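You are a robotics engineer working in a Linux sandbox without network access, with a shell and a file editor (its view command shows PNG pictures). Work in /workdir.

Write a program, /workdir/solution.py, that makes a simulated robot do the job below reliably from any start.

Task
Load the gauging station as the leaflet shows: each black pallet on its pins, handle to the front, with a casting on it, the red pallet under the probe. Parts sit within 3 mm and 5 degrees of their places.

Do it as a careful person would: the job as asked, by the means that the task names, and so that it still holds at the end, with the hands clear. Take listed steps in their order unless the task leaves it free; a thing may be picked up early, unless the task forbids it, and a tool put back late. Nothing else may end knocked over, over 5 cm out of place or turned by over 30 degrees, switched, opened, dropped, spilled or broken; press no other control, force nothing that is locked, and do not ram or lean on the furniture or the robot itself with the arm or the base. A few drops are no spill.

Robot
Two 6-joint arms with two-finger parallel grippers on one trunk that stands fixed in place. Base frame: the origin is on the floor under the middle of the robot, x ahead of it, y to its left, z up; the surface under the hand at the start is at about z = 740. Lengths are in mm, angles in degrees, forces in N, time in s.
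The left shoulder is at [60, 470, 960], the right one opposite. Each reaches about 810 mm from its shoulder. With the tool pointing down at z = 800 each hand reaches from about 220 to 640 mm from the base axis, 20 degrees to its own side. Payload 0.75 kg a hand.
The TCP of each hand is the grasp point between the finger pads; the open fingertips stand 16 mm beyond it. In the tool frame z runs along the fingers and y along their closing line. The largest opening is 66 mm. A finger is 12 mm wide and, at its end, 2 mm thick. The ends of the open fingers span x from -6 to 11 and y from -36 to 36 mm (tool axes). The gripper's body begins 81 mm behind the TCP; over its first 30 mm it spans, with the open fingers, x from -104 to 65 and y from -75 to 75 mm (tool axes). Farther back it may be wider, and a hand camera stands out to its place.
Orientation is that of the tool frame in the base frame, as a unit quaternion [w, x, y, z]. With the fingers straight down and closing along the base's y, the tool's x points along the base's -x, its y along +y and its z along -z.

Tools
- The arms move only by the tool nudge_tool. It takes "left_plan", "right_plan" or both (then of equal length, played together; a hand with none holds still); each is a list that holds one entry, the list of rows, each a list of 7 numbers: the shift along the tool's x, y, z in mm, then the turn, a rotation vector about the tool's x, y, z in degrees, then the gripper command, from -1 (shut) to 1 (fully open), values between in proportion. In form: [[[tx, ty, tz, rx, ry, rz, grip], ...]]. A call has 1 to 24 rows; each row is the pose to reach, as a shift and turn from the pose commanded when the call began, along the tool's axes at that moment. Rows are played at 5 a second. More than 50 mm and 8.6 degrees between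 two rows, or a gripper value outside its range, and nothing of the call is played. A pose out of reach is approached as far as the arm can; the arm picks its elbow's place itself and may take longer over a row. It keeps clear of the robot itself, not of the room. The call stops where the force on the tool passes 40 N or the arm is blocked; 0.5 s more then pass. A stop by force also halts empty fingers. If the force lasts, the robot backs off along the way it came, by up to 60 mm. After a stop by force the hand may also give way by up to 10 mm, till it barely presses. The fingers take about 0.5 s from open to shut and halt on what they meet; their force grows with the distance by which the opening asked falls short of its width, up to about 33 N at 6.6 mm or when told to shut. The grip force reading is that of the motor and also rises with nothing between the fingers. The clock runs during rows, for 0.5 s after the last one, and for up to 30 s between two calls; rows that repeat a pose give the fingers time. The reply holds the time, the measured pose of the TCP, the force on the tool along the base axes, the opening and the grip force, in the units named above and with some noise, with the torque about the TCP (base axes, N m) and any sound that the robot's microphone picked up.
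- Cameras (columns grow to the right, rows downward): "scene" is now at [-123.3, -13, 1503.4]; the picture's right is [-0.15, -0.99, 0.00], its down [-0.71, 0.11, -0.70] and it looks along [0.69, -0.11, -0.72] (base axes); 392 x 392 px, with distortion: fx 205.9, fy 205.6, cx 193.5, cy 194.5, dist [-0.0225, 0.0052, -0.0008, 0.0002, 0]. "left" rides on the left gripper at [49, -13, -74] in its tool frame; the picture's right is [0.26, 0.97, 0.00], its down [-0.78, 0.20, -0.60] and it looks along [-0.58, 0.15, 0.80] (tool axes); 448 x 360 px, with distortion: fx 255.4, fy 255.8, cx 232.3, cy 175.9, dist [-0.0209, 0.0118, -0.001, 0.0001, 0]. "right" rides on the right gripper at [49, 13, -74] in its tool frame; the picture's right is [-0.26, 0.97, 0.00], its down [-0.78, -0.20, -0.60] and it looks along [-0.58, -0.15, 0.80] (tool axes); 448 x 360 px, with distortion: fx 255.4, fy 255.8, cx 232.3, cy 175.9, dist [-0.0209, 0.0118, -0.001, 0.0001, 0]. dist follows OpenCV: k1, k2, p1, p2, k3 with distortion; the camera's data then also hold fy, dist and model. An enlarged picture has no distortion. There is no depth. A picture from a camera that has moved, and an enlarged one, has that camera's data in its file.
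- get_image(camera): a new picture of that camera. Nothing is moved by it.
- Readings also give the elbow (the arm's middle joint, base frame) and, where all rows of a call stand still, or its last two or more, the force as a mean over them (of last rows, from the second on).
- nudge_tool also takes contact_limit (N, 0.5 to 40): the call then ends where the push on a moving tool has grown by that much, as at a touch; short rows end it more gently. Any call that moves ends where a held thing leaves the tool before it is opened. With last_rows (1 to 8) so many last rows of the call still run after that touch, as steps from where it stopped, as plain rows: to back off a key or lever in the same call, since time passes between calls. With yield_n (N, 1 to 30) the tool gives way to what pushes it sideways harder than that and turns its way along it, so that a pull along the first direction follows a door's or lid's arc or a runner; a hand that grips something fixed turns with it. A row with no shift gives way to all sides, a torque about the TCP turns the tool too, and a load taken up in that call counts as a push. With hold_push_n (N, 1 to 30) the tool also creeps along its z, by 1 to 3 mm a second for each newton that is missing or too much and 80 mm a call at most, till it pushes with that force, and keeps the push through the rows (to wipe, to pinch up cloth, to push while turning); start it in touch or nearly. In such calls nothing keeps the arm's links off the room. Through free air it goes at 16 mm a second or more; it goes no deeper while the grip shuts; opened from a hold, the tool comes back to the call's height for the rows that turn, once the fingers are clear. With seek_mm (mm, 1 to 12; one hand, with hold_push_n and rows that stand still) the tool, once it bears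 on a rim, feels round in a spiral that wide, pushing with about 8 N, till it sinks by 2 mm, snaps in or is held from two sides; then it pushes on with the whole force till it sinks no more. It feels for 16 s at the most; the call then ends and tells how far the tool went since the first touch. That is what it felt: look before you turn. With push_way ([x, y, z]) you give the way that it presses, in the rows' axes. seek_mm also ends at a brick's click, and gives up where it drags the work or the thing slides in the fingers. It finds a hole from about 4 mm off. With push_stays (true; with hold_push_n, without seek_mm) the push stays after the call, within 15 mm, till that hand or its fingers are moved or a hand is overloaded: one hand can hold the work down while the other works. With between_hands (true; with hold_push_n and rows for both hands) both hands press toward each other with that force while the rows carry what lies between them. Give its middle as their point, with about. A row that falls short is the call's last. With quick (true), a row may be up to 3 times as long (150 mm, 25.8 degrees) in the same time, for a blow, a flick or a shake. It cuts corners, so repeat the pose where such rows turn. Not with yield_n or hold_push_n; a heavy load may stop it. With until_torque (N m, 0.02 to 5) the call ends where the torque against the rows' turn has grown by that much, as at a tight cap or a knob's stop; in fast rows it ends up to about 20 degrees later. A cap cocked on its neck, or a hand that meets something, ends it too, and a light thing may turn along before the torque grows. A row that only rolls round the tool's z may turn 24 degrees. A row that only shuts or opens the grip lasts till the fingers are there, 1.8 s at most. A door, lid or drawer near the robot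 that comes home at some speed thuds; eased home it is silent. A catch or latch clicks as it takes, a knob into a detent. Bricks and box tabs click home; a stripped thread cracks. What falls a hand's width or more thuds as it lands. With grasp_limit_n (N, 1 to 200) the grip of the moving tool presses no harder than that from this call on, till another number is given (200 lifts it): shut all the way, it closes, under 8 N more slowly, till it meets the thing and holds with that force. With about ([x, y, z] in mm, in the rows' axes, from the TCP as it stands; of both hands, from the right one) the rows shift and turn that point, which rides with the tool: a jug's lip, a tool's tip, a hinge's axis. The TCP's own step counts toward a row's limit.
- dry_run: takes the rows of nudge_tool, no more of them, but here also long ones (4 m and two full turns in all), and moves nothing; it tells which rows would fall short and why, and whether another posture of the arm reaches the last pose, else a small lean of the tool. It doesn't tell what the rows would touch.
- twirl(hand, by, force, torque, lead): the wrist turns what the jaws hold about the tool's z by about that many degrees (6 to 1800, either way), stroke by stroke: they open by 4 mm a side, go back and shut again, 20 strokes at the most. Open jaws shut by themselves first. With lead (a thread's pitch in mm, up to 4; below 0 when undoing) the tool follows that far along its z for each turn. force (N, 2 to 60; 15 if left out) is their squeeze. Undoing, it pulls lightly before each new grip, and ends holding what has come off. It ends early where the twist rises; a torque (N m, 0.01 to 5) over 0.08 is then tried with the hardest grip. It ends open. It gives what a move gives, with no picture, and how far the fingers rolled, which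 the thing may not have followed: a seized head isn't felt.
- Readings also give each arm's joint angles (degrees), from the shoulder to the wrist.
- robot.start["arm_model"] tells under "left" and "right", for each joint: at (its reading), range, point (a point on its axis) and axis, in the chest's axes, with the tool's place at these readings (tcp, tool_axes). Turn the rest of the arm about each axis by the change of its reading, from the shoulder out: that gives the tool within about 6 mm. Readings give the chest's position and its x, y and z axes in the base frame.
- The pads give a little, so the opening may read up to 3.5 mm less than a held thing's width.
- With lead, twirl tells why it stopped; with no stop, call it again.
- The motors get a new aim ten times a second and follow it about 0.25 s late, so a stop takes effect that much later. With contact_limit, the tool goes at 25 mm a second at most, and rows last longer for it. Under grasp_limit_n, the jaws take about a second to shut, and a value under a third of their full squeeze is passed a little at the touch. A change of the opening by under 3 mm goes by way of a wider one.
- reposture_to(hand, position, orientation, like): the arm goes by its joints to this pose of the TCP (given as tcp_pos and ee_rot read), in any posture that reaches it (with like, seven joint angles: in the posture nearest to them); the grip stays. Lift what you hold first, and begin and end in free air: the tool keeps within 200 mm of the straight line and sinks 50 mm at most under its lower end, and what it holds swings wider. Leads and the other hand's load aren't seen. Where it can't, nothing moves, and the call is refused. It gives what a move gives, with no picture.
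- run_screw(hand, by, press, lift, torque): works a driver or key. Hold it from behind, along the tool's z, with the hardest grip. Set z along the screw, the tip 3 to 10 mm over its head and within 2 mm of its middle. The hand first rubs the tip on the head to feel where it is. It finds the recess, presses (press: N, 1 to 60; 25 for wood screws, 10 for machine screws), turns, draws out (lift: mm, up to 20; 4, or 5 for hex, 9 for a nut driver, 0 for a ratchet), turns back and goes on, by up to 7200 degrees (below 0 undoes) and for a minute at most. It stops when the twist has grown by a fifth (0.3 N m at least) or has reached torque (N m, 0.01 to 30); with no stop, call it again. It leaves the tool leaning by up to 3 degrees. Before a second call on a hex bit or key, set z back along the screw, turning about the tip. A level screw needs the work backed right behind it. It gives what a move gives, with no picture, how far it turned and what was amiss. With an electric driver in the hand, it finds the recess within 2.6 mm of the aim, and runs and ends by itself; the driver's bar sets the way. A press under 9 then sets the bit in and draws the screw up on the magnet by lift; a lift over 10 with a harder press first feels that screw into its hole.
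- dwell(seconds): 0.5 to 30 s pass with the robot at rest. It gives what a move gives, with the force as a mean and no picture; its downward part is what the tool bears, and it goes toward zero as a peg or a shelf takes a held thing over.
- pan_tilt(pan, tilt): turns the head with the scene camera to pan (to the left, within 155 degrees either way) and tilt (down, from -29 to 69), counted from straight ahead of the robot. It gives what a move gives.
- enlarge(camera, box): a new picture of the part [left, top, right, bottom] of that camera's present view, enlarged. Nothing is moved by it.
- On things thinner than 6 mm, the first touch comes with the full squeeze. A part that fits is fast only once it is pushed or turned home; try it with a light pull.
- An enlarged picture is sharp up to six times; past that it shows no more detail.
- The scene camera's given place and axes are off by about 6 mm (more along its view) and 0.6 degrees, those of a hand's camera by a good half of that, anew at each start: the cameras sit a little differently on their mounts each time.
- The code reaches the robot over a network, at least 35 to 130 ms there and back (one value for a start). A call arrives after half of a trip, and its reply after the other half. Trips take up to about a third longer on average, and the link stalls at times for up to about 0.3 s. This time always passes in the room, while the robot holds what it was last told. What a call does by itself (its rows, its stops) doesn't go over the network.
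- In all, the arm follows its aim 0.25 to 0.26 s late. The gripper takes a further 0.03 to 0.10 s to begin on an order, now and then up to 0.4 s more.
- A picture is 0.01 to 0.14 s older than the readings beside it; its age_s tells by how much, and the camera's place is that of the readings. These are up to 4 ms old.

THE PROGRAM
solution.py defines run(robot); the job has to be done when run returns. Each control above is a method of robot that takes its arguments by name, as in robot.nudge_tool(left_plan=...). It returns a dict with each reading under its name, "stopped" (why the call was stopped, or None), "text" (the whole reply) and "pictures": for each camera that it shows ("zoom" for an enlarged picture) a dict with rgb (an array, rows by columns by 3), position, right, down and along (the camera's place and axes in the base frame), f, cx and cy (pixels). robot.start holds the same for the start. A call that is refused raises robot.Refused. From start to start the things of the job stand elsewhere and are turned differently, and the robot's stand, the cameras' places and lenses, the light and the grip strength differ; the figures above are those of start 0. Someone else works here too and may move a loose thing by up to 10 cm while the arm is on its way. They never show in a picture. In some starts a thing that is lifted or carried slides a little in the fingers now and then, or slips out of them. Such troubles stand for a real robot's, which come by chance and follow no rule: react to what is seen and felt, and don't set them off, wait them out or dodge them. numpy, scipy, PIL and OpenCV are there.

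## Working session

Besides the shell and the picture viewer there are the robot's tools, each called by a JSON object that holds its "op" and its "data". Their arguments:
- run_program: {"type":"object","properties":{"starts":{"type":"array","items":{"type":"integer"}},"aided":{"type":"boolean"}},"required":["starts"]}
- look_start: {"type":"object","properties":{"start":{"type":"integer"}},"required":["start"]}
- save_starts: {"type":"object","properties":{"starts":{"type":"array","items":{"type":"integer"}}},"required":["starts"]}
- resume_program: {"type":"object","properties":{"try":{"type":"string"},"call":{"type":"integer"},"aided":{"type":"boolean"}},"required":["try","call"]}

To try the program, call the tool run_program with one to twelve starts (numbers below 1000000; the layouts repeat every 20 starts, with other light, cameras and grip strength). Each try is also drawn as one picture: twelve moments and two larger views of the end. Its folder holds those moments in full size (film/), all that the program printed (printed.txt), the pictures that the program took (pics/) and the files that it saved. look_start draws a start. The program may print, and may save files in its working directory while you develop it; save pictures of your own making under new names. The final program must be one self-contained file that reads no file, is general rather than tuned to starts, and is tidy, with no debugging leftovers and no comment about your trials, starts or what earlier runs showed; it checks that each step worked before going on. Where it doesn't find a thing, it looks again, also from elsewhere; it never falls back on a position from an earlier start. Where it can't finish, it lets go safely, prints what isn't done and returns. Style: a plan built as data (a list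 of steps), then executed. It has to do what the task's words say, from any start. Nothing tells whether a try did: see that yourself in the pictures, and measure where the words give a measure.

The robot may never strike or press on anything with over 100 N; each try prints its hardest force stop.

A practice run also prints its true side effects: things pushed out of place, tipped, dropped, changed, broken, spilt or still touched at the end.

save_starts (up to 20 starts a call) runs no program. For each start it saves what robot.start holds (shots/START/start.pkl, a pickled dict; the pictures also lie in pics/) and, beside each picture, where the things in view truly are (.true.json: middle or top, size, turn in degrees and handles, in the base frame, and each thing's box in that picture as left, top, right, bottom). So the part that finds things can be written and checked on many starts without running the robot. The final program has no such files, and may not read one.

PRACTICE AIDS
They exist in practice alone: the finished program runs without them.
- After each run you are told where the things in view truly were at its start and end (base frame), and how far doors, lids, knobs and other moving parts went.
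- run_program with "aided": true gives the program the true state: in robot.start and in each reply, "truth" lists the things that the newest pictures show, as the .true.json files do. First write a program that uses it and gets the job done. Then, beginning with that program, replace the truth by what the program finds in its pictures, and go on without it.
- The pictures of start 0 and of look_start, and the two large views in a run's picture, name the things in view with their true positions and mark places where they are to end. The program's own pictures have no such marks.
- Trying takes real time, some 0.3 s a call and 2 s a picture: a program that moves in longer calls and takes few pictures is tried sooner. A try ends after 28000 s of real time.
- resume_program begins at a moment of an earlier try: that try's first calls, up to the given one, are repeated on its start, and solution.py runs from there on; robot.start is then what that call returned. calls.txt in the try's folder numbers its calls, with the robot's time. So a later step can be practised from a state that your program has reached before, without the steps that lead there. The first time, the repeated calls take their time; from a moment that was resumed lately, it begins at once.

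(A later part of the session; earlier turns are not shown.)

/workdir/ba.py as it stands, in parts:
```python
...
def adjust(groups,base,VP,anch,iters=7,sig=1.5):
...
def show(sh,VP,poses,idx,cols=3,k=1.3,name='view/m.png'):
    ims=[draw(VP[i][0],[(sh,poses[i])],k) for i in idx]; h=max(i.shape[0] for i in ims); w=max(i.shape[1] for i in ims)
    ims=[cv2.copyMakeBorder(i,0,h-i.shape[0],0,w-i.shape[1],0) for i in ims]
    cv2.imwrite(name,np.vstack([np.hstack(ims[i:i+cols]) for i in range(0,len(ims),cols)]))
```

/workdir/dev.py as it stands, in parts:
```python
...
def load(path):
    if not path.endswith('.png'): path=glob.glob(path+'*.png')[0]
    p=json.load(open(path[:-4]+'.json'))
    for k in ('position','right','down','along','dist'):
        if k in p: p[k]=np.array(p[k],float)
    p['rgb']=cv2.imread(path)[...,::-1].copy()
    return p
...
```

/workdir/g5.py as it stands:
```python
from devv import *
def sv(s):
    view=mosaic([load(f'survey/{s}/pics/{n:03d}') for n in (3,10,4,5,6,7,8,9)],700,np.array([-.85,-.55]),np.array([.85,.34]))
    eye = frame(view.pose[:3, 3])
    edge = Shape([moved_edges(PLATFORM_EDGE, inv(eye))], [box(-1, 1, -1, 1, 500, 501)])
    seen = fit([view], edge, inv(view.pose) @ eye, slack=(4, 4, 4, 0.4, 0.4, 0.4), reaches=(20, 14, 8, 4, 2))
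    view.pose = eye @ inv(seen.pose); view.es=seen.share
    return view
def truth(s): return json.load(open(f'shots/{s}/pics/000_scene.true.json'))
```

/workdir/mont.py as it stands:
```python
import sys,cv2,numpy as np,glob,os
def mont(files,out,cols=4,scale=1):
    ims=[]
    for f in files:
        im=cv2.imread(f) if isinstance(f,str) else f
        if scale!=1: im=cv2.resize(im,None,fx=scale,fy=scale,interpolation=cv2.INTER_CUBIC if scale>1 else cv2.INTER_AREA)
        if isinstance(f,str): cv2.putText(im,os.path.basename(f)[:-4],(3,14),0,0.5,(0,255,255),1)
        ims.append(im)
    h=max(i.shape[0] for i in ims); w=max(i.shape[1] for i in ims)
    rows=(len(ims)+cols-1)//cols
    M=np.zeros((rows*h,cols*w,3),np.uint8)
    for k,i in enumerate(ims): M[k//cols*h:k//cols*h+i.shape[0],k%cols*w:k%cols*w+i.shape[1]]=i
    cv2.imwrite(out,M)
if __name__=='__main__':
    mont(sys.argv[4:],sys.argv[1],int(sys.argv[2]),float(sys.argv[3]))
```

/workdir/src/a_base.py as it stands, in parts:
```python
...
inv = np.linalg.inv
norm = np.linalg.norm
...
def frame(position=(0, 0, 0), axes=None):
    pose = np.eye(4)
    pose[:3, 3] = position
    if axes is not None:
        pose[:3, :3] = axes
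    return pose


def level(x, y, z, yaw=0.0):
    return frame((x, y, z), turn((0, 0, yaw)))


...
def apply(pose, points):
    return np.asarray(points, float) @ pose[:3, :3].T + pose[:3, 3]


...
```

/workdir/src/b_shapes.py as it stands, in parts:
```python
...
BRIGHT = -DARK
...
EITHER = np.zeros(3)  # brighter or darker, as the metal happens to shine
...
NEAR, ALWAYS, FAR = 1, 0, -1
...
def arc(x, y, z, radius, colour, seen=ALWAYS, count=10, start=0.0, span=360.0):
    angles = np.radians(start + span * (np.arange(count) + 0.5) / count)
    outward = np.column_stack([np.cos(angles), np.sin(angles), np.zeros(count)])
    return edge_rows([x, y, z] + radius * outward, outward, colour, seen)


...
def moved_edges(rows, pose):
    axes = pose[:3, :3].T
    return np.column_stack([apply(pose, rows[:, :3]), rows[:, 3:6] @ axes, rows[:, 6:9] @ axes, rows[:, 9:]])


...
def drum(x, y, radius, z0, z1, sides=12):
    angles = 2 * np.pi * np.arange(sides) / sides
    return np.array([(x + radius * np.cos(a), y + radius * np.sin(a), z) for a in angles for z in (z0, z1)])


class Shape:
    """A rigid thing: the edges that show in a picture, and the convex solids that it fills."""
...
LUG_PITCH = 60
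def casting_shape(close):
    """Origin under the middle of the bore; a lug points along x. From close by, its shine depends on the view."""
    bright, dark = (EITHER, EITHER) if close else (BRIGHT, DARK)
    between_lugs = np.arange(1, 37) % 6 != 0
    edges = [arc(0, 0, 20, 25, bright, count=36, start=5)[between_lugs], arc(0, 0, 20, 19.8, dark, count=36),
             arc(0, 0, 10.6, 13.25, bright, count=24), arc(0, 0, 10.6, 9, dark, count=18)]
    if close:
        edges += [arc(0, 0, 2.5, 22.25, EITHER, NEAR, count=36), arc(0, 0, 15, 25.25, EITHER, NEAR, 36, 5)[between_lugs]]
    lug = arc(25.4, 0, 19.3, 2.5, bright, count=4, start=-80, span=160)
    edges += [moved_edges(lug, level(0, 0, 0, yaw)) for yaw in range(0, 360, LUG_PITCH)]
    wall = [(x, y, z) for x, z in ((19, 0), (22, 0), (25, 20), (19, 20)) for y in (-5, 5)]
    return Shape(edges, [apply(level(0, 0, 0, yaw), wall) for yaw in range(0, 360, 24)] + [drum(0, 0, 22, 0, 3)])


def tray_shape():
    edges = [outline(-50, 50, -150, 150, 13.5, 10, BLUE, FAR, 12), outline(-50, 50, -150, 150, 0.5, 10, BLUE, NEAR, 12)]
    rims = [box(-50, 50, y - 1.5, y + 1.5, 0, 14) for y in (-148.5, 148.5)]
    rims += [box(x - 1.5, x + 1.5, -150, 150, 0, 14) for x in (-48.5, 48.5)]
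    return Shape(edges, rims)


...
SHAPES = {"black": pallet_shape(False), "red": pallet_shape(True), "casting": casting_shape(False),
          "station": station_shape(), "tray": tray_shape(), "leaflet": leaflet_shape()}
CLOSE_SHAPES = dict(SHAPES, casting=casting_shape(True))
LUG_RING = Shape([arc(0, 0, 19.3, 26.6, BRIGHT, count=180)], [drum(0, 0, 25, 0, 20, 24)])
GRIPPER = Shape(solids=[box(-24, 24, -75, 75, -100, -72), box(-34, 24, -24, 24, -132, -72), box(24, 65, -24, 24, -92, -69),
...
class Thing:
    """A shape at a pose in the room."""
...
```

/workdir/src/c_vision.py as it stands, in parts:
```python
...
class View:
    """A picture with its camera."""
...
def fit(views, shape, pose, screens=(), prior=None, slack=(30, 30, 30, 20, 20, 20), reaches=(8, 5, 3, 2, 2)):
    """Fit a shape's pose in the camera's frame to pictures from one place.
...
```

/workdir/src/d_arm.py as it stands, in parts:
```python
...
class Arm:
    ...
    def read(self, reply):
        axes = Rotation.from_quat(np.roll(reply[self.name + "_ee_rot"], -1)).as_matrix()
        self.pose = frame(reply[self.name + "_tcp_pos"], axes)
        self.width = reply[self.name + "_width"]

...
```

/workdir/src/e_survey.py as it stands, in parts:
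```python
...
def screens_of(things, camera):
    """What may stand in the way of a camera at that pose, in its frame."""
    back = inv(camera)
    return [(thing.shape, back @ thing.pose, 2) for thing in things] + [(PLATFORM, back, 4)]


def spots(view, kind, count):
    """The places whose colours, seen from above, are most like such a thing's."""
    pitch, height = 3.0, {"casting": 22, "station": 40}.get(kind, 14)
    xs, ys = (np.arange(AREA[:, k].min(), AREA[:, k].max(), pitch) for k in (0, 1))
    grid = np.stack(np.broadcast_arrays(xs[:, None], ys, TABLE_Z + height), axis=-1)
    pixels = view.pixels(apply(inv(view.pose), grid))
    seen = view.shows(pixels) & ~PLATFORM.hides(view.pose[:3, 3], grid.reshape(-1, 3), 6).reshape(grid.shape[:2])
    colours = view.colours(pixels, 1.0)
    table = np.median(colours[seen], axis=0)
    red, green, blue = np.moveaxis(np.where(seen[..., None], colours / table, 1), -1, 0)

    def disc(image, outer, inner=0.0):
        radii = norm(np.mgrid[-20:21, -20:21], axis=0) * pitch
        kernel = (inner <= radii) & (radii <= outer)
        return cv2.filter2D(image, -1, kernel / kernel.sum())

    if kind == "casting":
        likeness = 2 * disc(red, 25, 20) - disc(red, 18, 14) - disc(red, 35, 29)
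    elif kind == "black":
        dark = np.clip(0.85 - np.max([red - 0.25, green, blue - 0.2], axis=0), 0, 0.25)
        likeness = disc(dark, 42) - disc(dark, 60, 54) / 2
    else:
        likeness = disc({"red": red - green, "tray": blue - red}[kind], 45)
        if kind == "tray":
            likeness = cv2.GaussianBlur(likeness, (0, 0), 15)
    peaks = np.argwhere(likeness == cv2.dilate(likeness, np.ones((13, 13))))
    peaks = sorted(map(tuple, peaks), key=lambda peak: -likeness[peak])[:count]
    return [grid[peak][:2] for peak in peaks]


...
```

View /workdir/view/m.png

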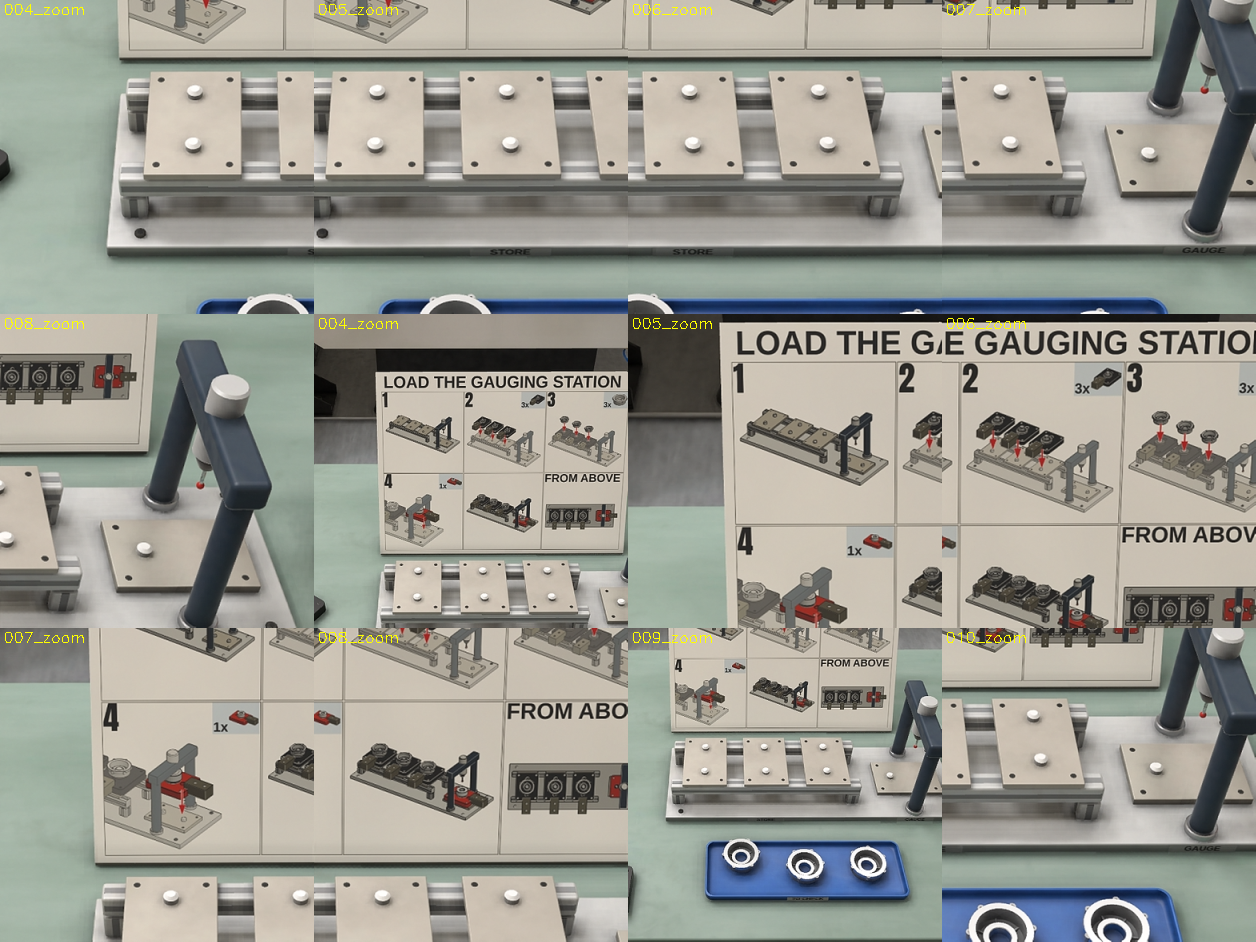

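```bash
cd /workdir; python3 mont.py view/m.png 3 0.66 runs/037_start33/d05[5-9].jpg runs/037_start33/d062.jpg; tail -30 runs/037_start33/calls.txt | cut -c1-200; ls runs/037_start33/pics | tail -30 | tr '\n' ' '
```

```text
242 521.9 s nudge_tool
243 522.0 s enlarge
244 524.4 s nudge_tool
245 524.5 s enlarge
246 526.5 s nudge_tool
247 526.6 s enlarge
248 528.9 s nudge_tool
249 529.0 s enlarge
250 530.8 s nudge_tool
251 530.9 s enlarge
252 532.6 s nudge_tool
253 535.6 s nudge_tool
254 541.1 s nudge_tool
255 546.5 s nudge_tool
256 548.2 s nudge_tool
257 549.4 s nudge_tool
258 550.2 s reposture_to
259 552.8 s nudge_tool
260 559.7 s nudge_tool
261 561.6 s nudge_tool
262 564.2 s nudge_tool
263 566.8 s nudge_tool
264 568.2 s nudge_tool
265 569.3 s nudge_tool
266 573.9 s nudge_tool
267 579.4 s nudge_tool
268 584.8 s nudge_tool
269 588.8 s nudge_tool
270 589.9 s nudge_tool
271 590.8 s reposture_to
255_zoom.json 255_zoom.png 256_zoom.json 256_zoom.png 257_zoom.json 257_zoom.png 258_zoom.json 258_zoom.png 261_right.json 261_right.png 263_right.json 263_right.png 277_left.json 277_left.png 278_zoom.json 278_zoom.png 279_zoom.json 279_zoom.png 281_zoom.json 281_zoom.png 283_zoom.json 283_zoom.png 285_zoom.json 285_zoom.png 287_zoom.json 287_zoom.png 289_zoom.json 289_zoom.png 291_zoom.json 291_zoom.png 
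```

View /workdir/view/m.png

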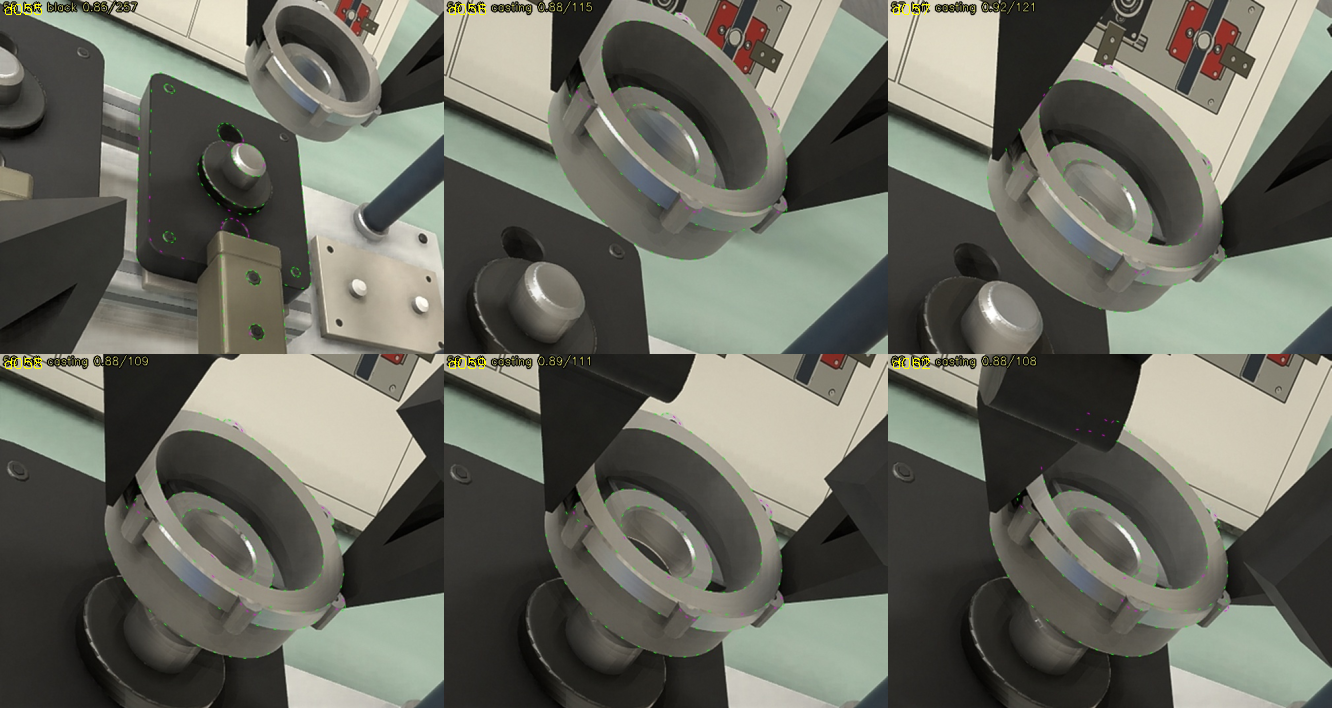

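```bash
cd /workdir; cat devv.py; cat g6.py; grep -B1 -A2 "right casting\|left casting" runs/037_start2*/dbg.txt | grep -v "^--" | cut -c1-170 | head -70
```

```text
import json,glob,pickle,os,time
for f in sorted(glob.glob('/workdir/src/[a-y]_*.py')): exec(compile(open(f).read(),f,'exec'))
from dev import load,mont
from explib import q2R
np.set_printoptions(precision=2,suppress=True,linewidth=200)
def draw(view,items,k=2):
    im=cv2.resize(np.clip(view.rgb[...,::-1],0,255).astype(np.uint8),None,fx=k,fy=k,interpolation=cv2.INTER_CUBIC)
    for it in items:
        shape,pose=it[:2]; screens=it[2] if len(it)>2 else ()
        e,px,n=edge_image(view,visible_edges(shape,pose,screens),pose)
        if not len(e): continue
        m,s=nearest_steps(view,e,px,n,2)
        for u,nn,mm,ss in zip(px,n,m,s):
            t=np.array([nn[1],-nn[0]])*1.2
            cv2.line(im,tuple((((u-t+.5)*k-.5)*16).round().astype(int)),tuple((((u+t+.5)*k-.5)*16).round().astype(int)),(0,255,0) if ss>0.008 and abs(mm)<1.3 else (255,0,255),1,cv2.LINE_AA,4)
    return im
from g5 import *
import sys
for k in GOOD_SHARE: GOOD_SHARE[k]=0
for s in map(int,sys.argv[1:]):
    v=sv(s); found=[]; T=truth(s)['things']; line=f'{s}: e{v.es:.2f}'
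    for kind,n in COUNTS.items():
        t=time.time(); th=find(v,kind,found,n+1); found+=th[:n]
        line+=f' {kind[:3]}'
        for k,x in enumerate(th):
            name={'black':'small pallet','red':'small master pallet','casting':'small casting'}.get(kind)
            c=apply(x.pose,{'black':[-24,0,0],'red':[-24,0,0],'leaflet':[96,0,0]}.get(kind,[0,0,0]))
            C=[t for t in T if t['name']==name]
            if C and k<n:
                b=min(C,key=lambda t:norm(t['centre'][:2]-c[:2])); e=f" {c[0]-b['centre'][0]:.0f},{c[1]-b['centre'][1]:.0f},{wrap(yaw_of(x.pose)-b['yaw']-90,60 if kind=='casting' else 360):.0f}"
            else: e='x' if k>=n else ''
            line+=f' [{x.fit.share*100:.0f}{e}]'
    print(line)
    pickle.dump([(x.kind,x.pose) for x in found],open(f'survey/{s}/found.pkl','wb'))
runs/037_start20/dbg.txt-move casting right 0.88 grip z [-0.17  0.   -0.98] at 4.0 seat
runs/037_start20/dbg.txt:68 right casting 0.99/131
runs/037_start20/dbg.txt-   off [ 3.23 10.97  5.92 -0.52 -1.56 -1.97]
runs/037_start20/dbg.txt-   corr right q [  44.    17.5  109.4  -10.6   47.2 -120. ] shift [ 1.83 11.39 -6.3 ] twist [-0.75 -1.47  1.97]
runs/037_start20/dbg.txt:69 right casting 0.95/126
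runs/037_start20/dbg.txt-   off [-1.86  1.06 -1.88  0.28  0.13 -0.29]
runs/037_start20/dbg.txt-   corr right q [  41.9   23.   112.2   -9.8   39.5 -120. ] shift [ 0.22 12.4  -4.39] twist [-0.45 -1.39  2.25]
runs/037_start20/dbg.txt-   corr left q [-59.1  30.6  65.5  16.6  46.3 -63.6] shift [-4.15 -1.14  2.84] twist [-0.99 -1.41 -0.79]
runs/037_start20/dbg.txt:71 left casting 0.89/105
runs/037_start20/dbg.txt-   off [  8.93  -2.98  10.45   1.     0.86 -13.41]
runs/037_start20/dbg.txt-72 left black 0.86/229
runs/037_start20/dbg.txt-   corr left q [-59.1  30.6  65.6  16.6  46.3 -63.6] shift [-4.01 -0.58  2.78] twist [-1.02 -1.44 -1.08]
runs/037_start20/dbg.txt:73 left casting 0.84/114
runs/037_start20/dbg.txt-   off [ 2.49 -0.8   1.75  0.08 -0.1   4.75]
runs/037_start20/dbg.txt:74 left casting 0.87/103
runs/037_start20/dbg.txt-   off [ 2.05 -0.29 -1.99  0.45 -0.45  6.13]
runs/037_start20/dbg.txt-   LOAD [ 0.94 -0.37 41.25  0.54 -0.36  6.01] shift [-13.01  17.92   5.78] twist [-2.08 -1.71 -0.25]
runs/037_start20/dbg.txt:75 left casting 0.60/68
runs/037_start20/dbg.txt-   off [ 3.08  0.55  0.59 -1.04 -6.14  2.84]
runs/037_start20/dbg.txt-TROUBLE the left hand doesn't see the casting
runs/037_start20/dbg.txt-move casting right 0.88 grip z [-0.17  0.   -0.98] at 4.0 seat
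runs/037_start20/dbg.txt:77 right casting 1.00/132
runs/037_start20/dbg.txt-   off [ 3.46  9.99  6.04 -0.72 -1.81 -3.91]
runs/037_start20/dbg.txt-   corr right q [  44.3   17.9  109.6  -11.    46.7 -120. ] shift [ 1.27 10.45 -6.47] twist [-1.01 -1.69  3.9 ]
runs/037_start20/dbg.txt:78 right casting 0.90/119
runs/037_start20/dbg.txt-   off [-1.61  1.1  -1.39  0.53  0.45 -0.24]
runs/037_start20/dbg.txt-   corr right q [  41.9   23.3  111.5   -9.9   40.  -118.1] shift [ 0.17 11.18 -5.01] twist [-0.4  -1.35  4.14]
runs/037_start20/dbg.txt-   corr left q [-59.1  30.8  65.3  16.5  46.1 -63.4] shift [-4.52 -1.42  3.59] twist [-0.66 -1.43 -0.87]
runs/037_start20/dbg.txt:80 left casting 0.93/114
runs/037_start20/dbg.txt-   off [10.53 -3.36  9.59  1.41  0.72 -7.86]
runs/037_start20/dbg.txt-81 left black 0.86/226
runs/037_start20/dbg.txt-   corr left q [-59.1  30.7  65.4  16.5  46.1 -63.4] shift [-4.08 -0.35  2.75] twist [-1.   -1.45 -1.11]
runs/037_start20/dbg.txt:82 left casting 0.89/115
runs/037_start20/dbg.txt-   off [ 1.81 -1.32  0.91 -0.09 -0.15  3.73]
runs/037_start20/dbg.txt:83 left casting 0.91/105
runs/037_start20/dbg.txt-   off [ 1.13 -0.68 -0.32  0.24 -0.28 -0.1 ]
runs/037_start20/dbg.txt-   LOAD [ 1.77 -0.83 44.35  0.26 -0.42  0.02] shift [-13.12  17.8    5.18] twist [-2.07 -1.55 -0.05]
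runs/037_start20/dbg.txt:84 left casting 0.67/71
runs/037_start20/dbg.txt-   off [-7.72  5.77 -7.73  1.26 -7.56 -0.1 ]
runs/037_start20/dbg.txt-   LOAD [-11.37   5.87  11.86   0.94  -6.95  -0.1 ] shift [-2.   12.67 -2.1 ] twist [-3.35  6.01  0.04]
runs/037_start20/dbg.txt:85 left casting 0.88/93
runs/037_start20/dbg.txt-   off [10.45 -8.3  10.13 -3.35 -4.32  2.44]
runs/037_start20/dbg.txt-   LOAD [12.74 -8.3  26.44 -3.24 -4.56  2.21] shift [-10.48  19.39   8.26] twist [-0.11 10.25  2.76]
runs/037_start20/dbg.txt:86 left casting 0.89/96
runs/037_start20/dbg.txt-   off [ 1.57 -1.34  1.35 -1.23 -4.15 -0.9 ]
runs/037_start20/dbg.txt-TROUBLE the casting has turned in the fingers
runs/037_start26/dbg.txt-move casting right 0.41 grip z [ 0.64  0.   -0.77] at -5.0 seat
runs/037_start26/dbg.txt:58 right casting 0.92/100
runs/037_start26/dbg.txt-   off [-9.72  6.58  4.26  2.49  0.08  0.13]
runs/037_start26/dbg.txt-   corr right q [ 65.   27.4 104.8 -52.7  52.1 113.6] shift [ 8.79 -4.48 -4.12] twist [-2.44  0.49 -0.13]
runs/037_start26/dbg.txt:59 right casting 0.80/116
runs/037_start26/dbg.txt-   off [-0.46 -0.21 -2.71 -0.15  0.34 -1.16]
runs/037_start26/dbg.txt-   corr right q [ 63.7  33.1 105.8 -58.7  45.7 122.2] shift [ 8.87 -4.73 -1.49] twist [-2.37  0.1   1.03]
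runs/037_start26/dbg.txt-   corr left q [ -23.1   49.5   51.4  -53.3   70.3 -115.6] shift [ 2.74  4.05 11.37] twist [-1.65  1.25  2.46]
runs/037_start26/dbg.txt:61 left casting 0.91/131
runs/037_start26/dbg.txt-   off [14.64 11.74  7.39  1.66 -3.18  0.97]
runs/037_start26/dbg.txt-62 left black 0.80/214
runs/037_start26/dbg.txt-   corr left q [ -23.1   49.5   51.3  -53.3   70.4 -115.6] shift [ 2.75  5.   10.31] twist [-2.04  1.2   2.43]
runs/037_start26/dbg.txt:63 left casting 0.87/132
runs/037_start26/dbg.txt-   off [-0.37 -0.19 -0.73 -0.83  1.2  -0.12]
runs/037_start26/dbg.txt:64 left casting 0.83/122
runs/037_start26/dbg.txt-   off [ 0.34  1.05 -1.96  0.12  0.15  0.02]
runs/037_start26/dbg.txt-   LOAD [ 0.26  0.19 44.86 -0.04  0.07  0.21] shift [ 5.17 13.36  2.9 ] twist [-0.31 -0.02  1.89]
runs/037_start26/dbg.txt:65 left casting 0.87/135
runs/037_start26/dbg.txt-   off [ 0.36  0.05  1.38  0.1  -0.59 -0.08]
runs/037_start26/dbg.txt-   LOAD [ 2.16  0.05 22.19 -0.04 -1.01  0.05] shift [ 5.19 13.45  4.23] twist [ 0.25 -0.24  1.81]
runs/037_start26/dbg.txt:66 left casting 0.87/134
runs/037_start26/dbg.txt-   off [ 0.06 -0.18  0.43 -0.06 -1.11 -0.09]
runs/037_start26/dbg.txt-   LOAD [ 3.13 -0.82 22.19 -0.15 -1.76 -0.17] shift [ 5.11 13.01  4.56] twist [ 1.18 -0.86  1.72]
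runs/037_start26/dbg.txt:67 left casting 0.87/130
```

```bash
cd /workdir; cat g5.py; cat > g12.py <<'E'
from g5 import *
res={}
for s in range(20):
    v=sv(s); T=truth(s)['things']; found=[Thing(k,p) for k,p in pickle.load(open(f'survey/{s}/found.pkl','rb'))]
    for th in found:
        if th.kind in('casting','black','red'):
            p=inv(v.pose)@th.pose
            f=fit([v],th.shape,p,screens_of([t for t in found if t is not th],v.pose),slack=(300,300,300,.6,.6,20),reaches=(3,2,2,1.5))
            if f.share>.7: res.setdefault(th.kind,[]).append(norm(p[:3,3])/norm(f.pose[:3,3]))
for k,r in res.items(): print(k,len(r),np.median(r),np.std(r))
E
python3 g12.py
```

```text
from devv import *
def sv(s):
    view=mosaic([load(f'survey/{s}/pics/{n:03d}') for n in (3,10,4,5,6,7,8,9)],700,np.array([-.85,-.55]),np.array([.85,.34]))
    eye = frame(view.pose[:3, 3])
    edge = Shape([moved_edges(PLATFORM_EDGE, inv(eye))], [box(-1, 1, -1, 1, 500, 501)])
    seen = fit([view], edge, inv(view.pose) @ eye, slack=(4, 4, 4, 0.4, 0.4, 0.4), reaches=(20, 14, 8, 4, 2))
    view.pose = eye @ inv(seen.pose); view.es=seen.share
    return view
def truth(s): return json.load(open(f'shots/{s}/pics/000_scene.true.json'))
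red 20 0.9990473166908931 0.009218376098013823
black 60 0.9974244595445052 0.008508499276653255
casting 60 1.0531432290753893 0.008258529419577474
```

```bash
cd /workdir; cat ba.py | head -80; cat g11.py | head -40; cat dev.py
```

```text
from devv import *
S=pickle.load(open('runs/020_start0/sh.pkl','rb'))
def mk(groups,base):
    sh=Shape.__new__(Shape); sh.__dict__.update(base.__dict__)
    sh.edges=np.vstack([np.column_stack([g,np.full(len(g),i)]) for i,g in enumerate(groups.values())]); return sh
def start(i,kind,W,slack=(30,30,30,8,8,8)):
    v=View(S[i][1]); e=inv(v.pose)@W
    scr=[]
    g=[frame(e[:3,3]*k,e[:3,:3]@turn((0,0,y))) for k in(.95,1,1.05) for y in(-5,0,5)]
    st=search(v,SHAPES[kind],g,scr,70,2.5)[:3]
    f=max((fit([v],SHAPES[kind],p,scr,slack=slack,reaches=(10,8,5,3,2,2)) for _,p in st),key=lambda f:f.share*f.count)
    return v,f.pose
def adjust(groups,base,VP,anch,iters=7,sig=1.5):
    sh=mk(groups,base); e0=sh.edges.copy(); G=len(groups); off=np.zeros((G,2)); poses=[p for v,p in VP]; n=len(VP)
    prior=np.full((G,2),sig)
    for k,(a,b) in anch.items(): prior[list(groups).index(k)]=(a,b)
    for it in range(iters):
        reach=[6,5,4,3,2.5,2,2,2,2][it]; H=np.zeros((6*n+2*G,)*2); g=np.zeros(len(H)); st=[]
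        gi=e0[:,13].astype(int); hor=e0[:,6:9]*[1,1,0]
        sh.edges=e0.copy(); sh.edges[:,:3]+=hor*off[gi,:1]; sh.edges[:,2]+=off[gi,1]
        for j,(v,_) in enumerate(VP):
            P=poses[j]; e,px,nn=edge_image(v,visible_edges(sh,P,[]),P); m,s=nearest_steps(v,e,px,nn,reach)
            pts=apply(P,e[:,:3]); push=nn*v.f/pts[:,2:]; push=np.column_stack([push,-(push*pts[:,:2]).sum(1)/pts[:,2]])@P[:3,:3]
            J=np.zeros((len(e),len(H))); J[:,6*j:6*j+6]=np.hstack([push,np.radians(np.cross(e[:,:3],push))]); k=e[:,13].astype(int)
            J[np.arange(len(e)),6*n+2*k]=(push*e[:,6:9]*[1,1,0]).sum(1); J[np.arange(len(e)),6*n+2*k+1]=push[:,2]
            w=np.clip((s-.005)/.03,0,1)/(1+(m/(reach*.5))**2)**2/.5**2
            H+=J.T@(J*w[:,None]); g+=J.T@(w*m); st.append(np.column_stack([k,m,s]))
        H[np.arange(6*n),np.arange(6*n)]+=1/400; d=np.arange(6*n,len(H)); H[d,d]+=1/prior.ravel()**2; g[d]-=off.ravel()/prior.ravel()**2
        x=np.linalg.solve(H,g); off+=x[6*n:].reshape(G,2); poses=[P@frame(x[6*j:6*j+3],turn(x[6*j+3:6*j+6])) for j,P in enumerate(poses)]
    st=np.vstack(st); sd=np.sqrt(np.diag(inv(H))[6*n:]).reshape(G,2)
    for i,k in enumerate(groups):
        r=st[st[:,0]==i]
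        if len(r): ok=(r[:,2]>.008)&(abs(r[:,1])<1.3); print(f'{k:12s} dr {off[i,0]:5.2f} dz {off[i,1]:5.2f} sd {sd[i]} n {len(r):4d} found {ok.mean():.2f} rms {np.sqrt(np.mean(r[ok,1]**2)):.2f} str {np.median(r[:,2]):.3f}')
    return sh,poses
def show(sh,VP,poses,idx,cols=3,k=1.3,name='view/m.png'):
    ims=[draw(VP[i][0],[(sh,poses[i])],k) for i in idx]; h=max(i.shape[0] for i in ims); w=max(i.shape[1] for i in ims)
    ims=[cv2.copyMakeBorder(i,0,h-i.shape[0],0,w-i.shape[1],0) for i in ims]
    cv2.imwrite(name,np.vstack([np.hstack(ims[i:i+cols]) for i in range(0,len(ims),cols)]))
from devv import *
def model(r_wall=23.4,z_fl=15.5,z0=0.3):
    edges=[arc(0,0,20,25,EITHER,count=36,start=5),arc(0,0,20,19.8,EITHER,count=36),arc(0,0,10.6,13.25,EITHER,count=24),arc(0,0,10.6,9,EITHER,count=18),
      arc(0,0,z0,r_wall,EITHER,NEAR,count=36),arc(0,0,z_fl,25,EITHER,NEAR,count=36,start=5)]
    for k in (0,5): edges[k]=edges[k][np.arange(1,37)%6!=0]
    lug = arc(25.4, 0, 19.3, 2.5, EITHER, count=4, start=-80, span=160)
    edges += [moved_edges(lug, level(0, 0, 0, yaw)) for yaw in range(0, 360, LUG_PITCH)]
    wall = [apply(level(0, 0, 0, yaw), box(19.8, 23, -5, 5, 0, 20)) for yaw in range(0, 360, 24)]
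    return Shape(edges, wall + [drum(0, 0, 23, 0, 3)])
S=model()
ims=[]
for pic,yaw in(('231',121),('234',121),('232',None)):
    v=View(load(f'runs/036_start6/pics/{pic}_zoom.png'))
    gs=[inv(v.pose)@level(*( (554,-3,865) if yaw else (404,54,744)),y) for y in ([yaw] if yaw else [13])]
    gs=[frame(g[:3,3]*s,g[:3,:3]@turn((0,0,d))) for g in gs for s in(.9,.95,1,1.05,1.1) for d in (-5,0,5)]
    r=search(v,S,gs,[],110,4)
    f=max([fit([v],S,p,slack=(30,30,30,8,8,8),reaches=(12,8,5,3,2,2)) for _,p in r[:6]],key=lambda f:f.share)
    print(pic,f.share,f.count,(v.pose@f.pose)[:3,3],rotvec(v.pose@f.pose))
    ims.append(draw(v,[(S,f.pose)],1.5))
cv2.imwrite('/tmp/m.png',np.hstack([cv2.resize(i,(int(i.shape[1]*500/i.shape[0]),500)) for i in ims]))
def strength(v,pose,rows):
    sh=Shape([rows],[box(-1,1,-1,1,500,501)]); e,px,n=edge_image(v,visible_edges(sh,pose,[]),pose)
    return np.tanh(edge_strength(v.colours((px-n)[None],.8),v.colours((px+n)[None],.8),e[:,9:12])/.1).mean()
base=Shape([S.edges[S.edges[:,12]==0]],[h.points for h in S.hulls])
fs=[]
for pic in('231','234'):
    v=View(load(f'runs/036_start6/pics/{pic}_zoom.png')); g=inv(v.pose)@level(554,-3,865,121)
    gs=[frame(g[:3,3]*s,g[:3,:3]@turn((0,0,d))) for s in(.9,.95,1,1.05,1.1) for d in (-5,0,5)]
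    f=max([fit([v],base,p,slack=(30,30,30,8,8,8),reaches=(12,8,5,3,2,2)) for _,p in search(v,base,gs,[],110,4)[:6]],key=lambda f:f.share); fs.append((v,f.pose)); print(f.share)
for zs,rs in((np.arange(-1,6,.25),np.arange(20,24.6,.25)),(np.arange(13,17,.25),np.arange(24.5,25.6,.25))):
    res=sorted([(sum(s:=[strength(v,p,arc(0,0,z,r,EITHER,NEAR,count=72)) for v,p in fs]),z,r,np.round(s,2)) for z in zs for r in rs],key=lambda t:-t[0])[:4]; print(res)
import json,cv2,numpy as np,glob,pickle
from scipy.spatial.transform import Rotation as Rot
from mont import mont
np.set_printoptions(precision=2,suppress=True,linewidth=200)
def load(path):
    if not path.endswith('.png'): path=glob.glob(path+'*.png')[0]
    p=json.load(open(path[:-4]+'.json'))
    for k in ('position','right','down','along','dist'):
        if k in p: p[k]=np.array(p[k],float)
    p['rgb']=cv2.imread(path)[...,::-1].copy()
    return p
def proj(p,P):
    d=np.asarray(P,float)-p['position']; z=d@p['along']
    x=d@p['right']/z; y=d@p['down']/z
    if 'dist' in p:
        k1,k2,p1,p2,k3=p['dist']; r=x*x+y*y; g=1+r*(k1+r*(k2+r*k3))
        x,y=x*g+2*p1*x*y+p2*(r+2*x*x),y*g+p1*(r+2*y*y)+2*p2*x*y
    return np.stack([p['cx']+p['f']*x,p['cy']+p.get('fy',p['f'])*y],-1)
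def hit(p,u,v,z):
    d=p['along']+p['right']*(u-p['cx'])/p['f']+p['down']*(v-p['cy'])/p.get('fy',p['f'])
    return p['position']+d*(z-p['position'][2])/d[2]
def plot(series,title='',w=330,h=210):
    im=np.full((h,w,3),255,np.uint8); lo=min(np.min(s) for s in series); hi=max(np.max(s) for s in series)+1e-6
    for s,c in zip(series,[(255,0,0),(0,0,255),(0,160,0),(0,0,0)]):
        p=np.column_stack([10+np.arange(len(s))*(w-20)/(len(s)-1),h-10-(np.array(s)-lo)/(hi-lo)*(h-30)]).round().astype(np.int32)
        cv2.polylines(im,[p],False,c,1,cv2.LINE_AA)
        for u in p: cv2.circle(im,tuple(u),2,c,-1)
    cv2.putText(im,f'{title} {lo:.2f}..{hi:.2f}',(5,14),0,.45,(0,0,0),1); cv2.rectangle(im,(0,0),(w-1,h-1),(0,0,0)); return im
```

```bash
cd /workdir; cat > seeks.py <<'E'
from devv import *
def seeks(run,kind=None):
    SK,SH=pickle.load(open(f'{run}/seeks.pkl','rb'))
    shapes={k:Shape(solids=v) for k,v in SH.items()}
    js={f:json.load(open(f)) for f in sorted(glob.glob(f'{run}/pics/*.json')) if 'true' not in f}
    out=[]
    for s in SK:
        if kind and s['kind']!=kind: continue
        vs=[]
        for pos,f,c in s['views']:
            m=[k for k,j in js.items() if abs(j['f']-f[0])<1e-3 and norm(np.array(j['position'])-pos)<1e-3 and abs(j['cx']-c[0])<1e-3]
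            if m: vs.append(View(load(m[0][:-5]+'.png')))
        if len(vs)==len(s['views']):
            s=dict(s,views=vs,screens=[(shapes[i],p,m) for i,p,m in s['screens']],run=run); out.append(s)
    return out
E
cat > g13.py <<'E'
from seeks import *
exec(open('ba.py').read().split("S=pickle")[0]+"def mk"+open('ba.py').read().split("def mk")[1])
K=1.055
bl=np.arange(1,37)%6!=0
lug=arc(25.4*K,0,20.3,2.5*K,EITHER,count=4,start=-80,span=160)
groups=dict(outer=arc(0,0,21.1,25*K,EITHER,count=36,start=5)[bl],inner=arc(0,0,21.1,19.8*K,EITHER,count=36),hub=arc(0,0,11.2,13.25*K,EITHER,count=24),bore=arc(0,0,11.2,9*K,EITHER,count=18),
 foot=arc(0,0,2.6,22.25*K,EITHER,NEAR,count=36),flange=arc(0,0,15.8,25.25*K,EITHER,NEAR,36,5)[bl],lugs=np.vstack([moved_edges(lug,level(0,0,0,y)) for y in range(0,360,60)]))
base=Shape([groups['outer']],[h.points*K for h in SHAPES['casting'].hulls])
SS=[s for r in ('037_start33','037_start26','037_start20') for s in seeks('runs/'+r,'casting') if s['share']>.8]
print(len(SS))
VP=[(s['views'][0],frame(s['pose'][:3,3]*K,s['pose'][:3,:3])) for s in SS]
sh,poses=adjust(groups,base,VP,dict(outer=(.01,.01)))
show(sh,VP,poses,[0,1,3,5,12,14],k=1.0)
E
python3 g13.py
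```

```text
51
outer        dr  0.06 dz -0.00 sd [0.01 0.01] n 1509 found 0.87 rms 0.38 str 0.123
inner        dr  0.02 dz -0.03 sd [0.01 0.01] n 1831 found 0.93 rms 0.31 str 0.113
hub          dr -0.01 dz -0.07 sd [0.01 0.02] n  865 found 0.93 rms 0.31 str 0.153
bore         dr  0.01 dz -0.02 sd [0.01 0.02] n  807 found 0.86 rms 0.52 str 0.108
foot         dr  0.40 dz  0.32 sd [0.02 0.03] n  653 found 0.90 rms 0.41 str 0.245
flange       dr  0.32 dz  0.30 sd [0.02 0.02] n  552 found 0.86 rms 0.29 str 0.080
lugs         dr -0.10 dz  0.58 sd [0.01 0.01] n 1202 found 0.87 rms 0.49 str 0.082
```

View /workdir/view/m.png

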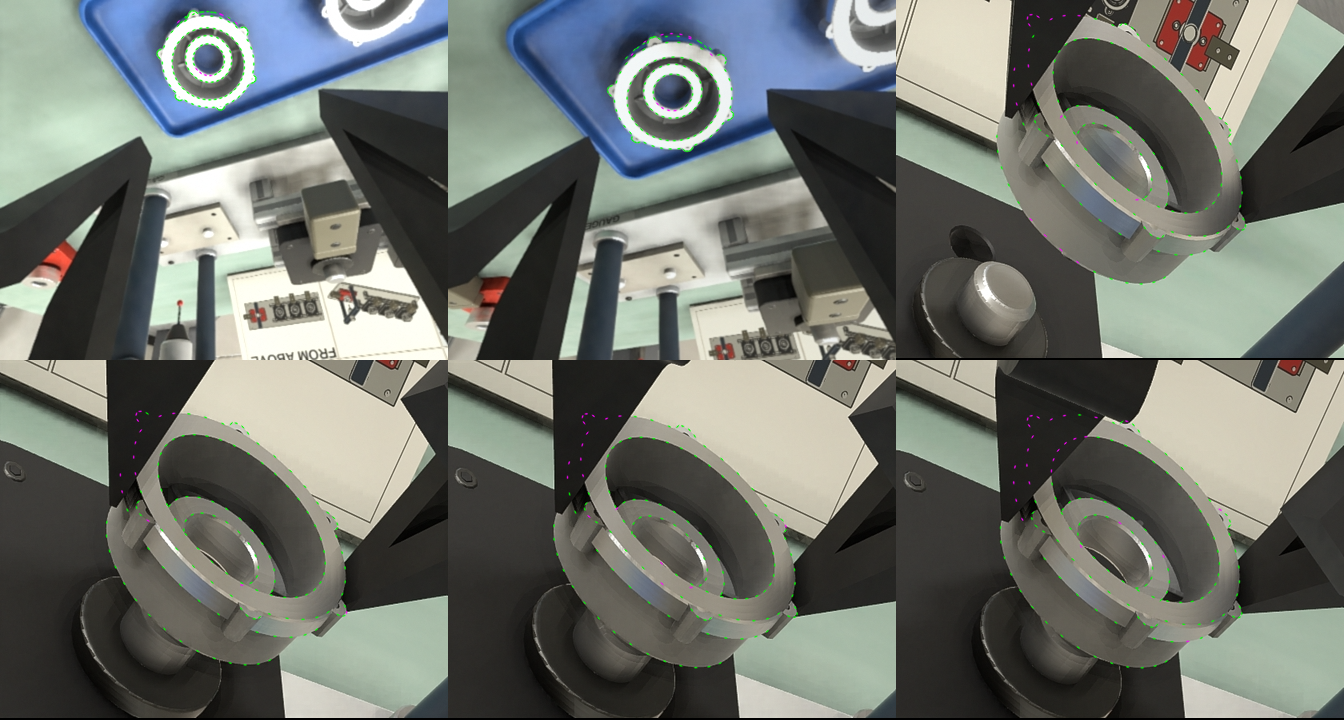

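```bash
cd /workdir; python3 - <<'E'
import re
p='src/b_shapes.py'; s=open(p).read()
old=s[s.index("    edges = [arc(0, 0, 20, 25, bright"):s.index("def tray_shape")]
new='''    edges = [arc(0, 0, 20, 26.45, bright, count=36, start=5)[between_lugs], arc(0, 0, 20, 20.9, dark, count=36),
             arc(0, 0, 10, 14, bright, count=24), arc(0, 0, 10, 9.5, dark, count=18)]
    if close:
        edges += [arc(0, 0, 1.8, 23.9, EITHER, NEAR, count=36), arc(0, 0, 15, 27, EITHER, NEAR, 36, 5)[between_lugs]]
    lug = arc(26.7, 0, 19.8, 2.6, bright, count=4, start=-80, span=160)
    edges += [moved_edges(lug, level(0, 0, 0, yaw)) for yaw in range(0, 360, LUG_PITCH)]
    wall = [(x, y, z) for x, z in ((20, 0), (23.2, 0), (26.4, 20), (20, 20)) for y in (-5.3, 5.3)]
    return Shape(edges, [apply(level(0, 0, 0, yaw), wall) for yaw in range(0, 360, 24)] + [drum(0, 0, 23.2, 0, 3)])


'''
s=s.replace(old,new)
s=s.replace("arc(0, 0, 19.3, 26.6, BRIGHT, count=180)], [drum(0, 0, 25, 0, 20, 24)]","arc(0, 0, 19.5, 28, BRIGHT, count=180)], [drum(0, 0, 26.4, 0, 20, 24)]")
open(p,'w').write(s)
p='src/e_survey.py'; s=open(p).read()
s=s.replace("2 * disc(red, 25, 20) - disc(red, 18, 14) - disc(red, 35, 29)","2 * disc(red, 26.5, 21) - disc(red, 19, 15) - disc(red, 37, 31)")
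open(p,'w').write(s)
E
(python3 g6.py 0 1 2 3 4 5 6 7 8 9 > a.txt &  python3 g6.py 10 11 12 13 14 15 16 17 18 19 > b.txt; wait); cat a.txt b.txt | sed 's/.*cas/cas/'; python3 g12.py
```

```text
cas [99 -0,1,0] [98 1,1,-0] [95 1,1,-0] [31x]
cas [100 1,-2,0] [100 1,-3,0] [100 1,-2,0] [35x]
cas [100 1,-12,0] [99 1,-11,-1] [98 2,-13,0] [37x]
cas [100 1,-6,0] [100 0,-7,-0] [100 1,-5,0] [35x]
cas [100 0,5,1] [100 0,5,0] [100 0,5,0] [34x]
cas [100 0,5,-0] [100 -0,4,-0] [99 -1,4,-0] [36x]
cas [98 2,3,0] [98 1,3,-0] [96 2,2,-0] [29x]
cas [100 1,-14,-0] [100 1,-12,0] [100 2,-13,0] [43x]
cas [100 3,10,0] [100 3,10,0] [96 3,10,-0] [52x]
cas [100 -1,1,-0] [100 -1,2,-0] [99 -1,2,0] [30x]
cas [98 -2,-13,-0] [93 -2,-14,-0] [93 -3,-16,0] [33x]
cas [100 1,-6,-1] [100 0,-7,-1] [98 0,-6,-0] [41x]
cas [100 2,-3,-0] [100 2,-1,-0] [100 3,1,-0] [28x]
cas [100 0,0,0] [100 1,0,0] [100 1,0,0] [44x]
cas [100 1,-2,-0] [98 1,-2,-0] [96 2,-3,-0] [43x]
cas [99 5,-10,-0] [98 4,-8,-0] [93 5,-7,-0] [55x]
cas [100 1,9,-0] [100 0,10,0] [100 -0,10,0] [37x]
cas [98 2,-8,0] [94 2,-8,0] [93 2,-8,0] [32x]
cas [100 -0,-2,0] [100 -0,-2,0] [99 -0,-2,-0] [35x]
cas [100 1,6,-0] [100 1,6,-1] [96 1,5,-1] [47x]
red 20 0.9990473166908931 0.009218376098013823
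black 60 0.9974244595445052 0.008508499276653255
casting 60 0.9994933020130792 0.007958809420862828
```

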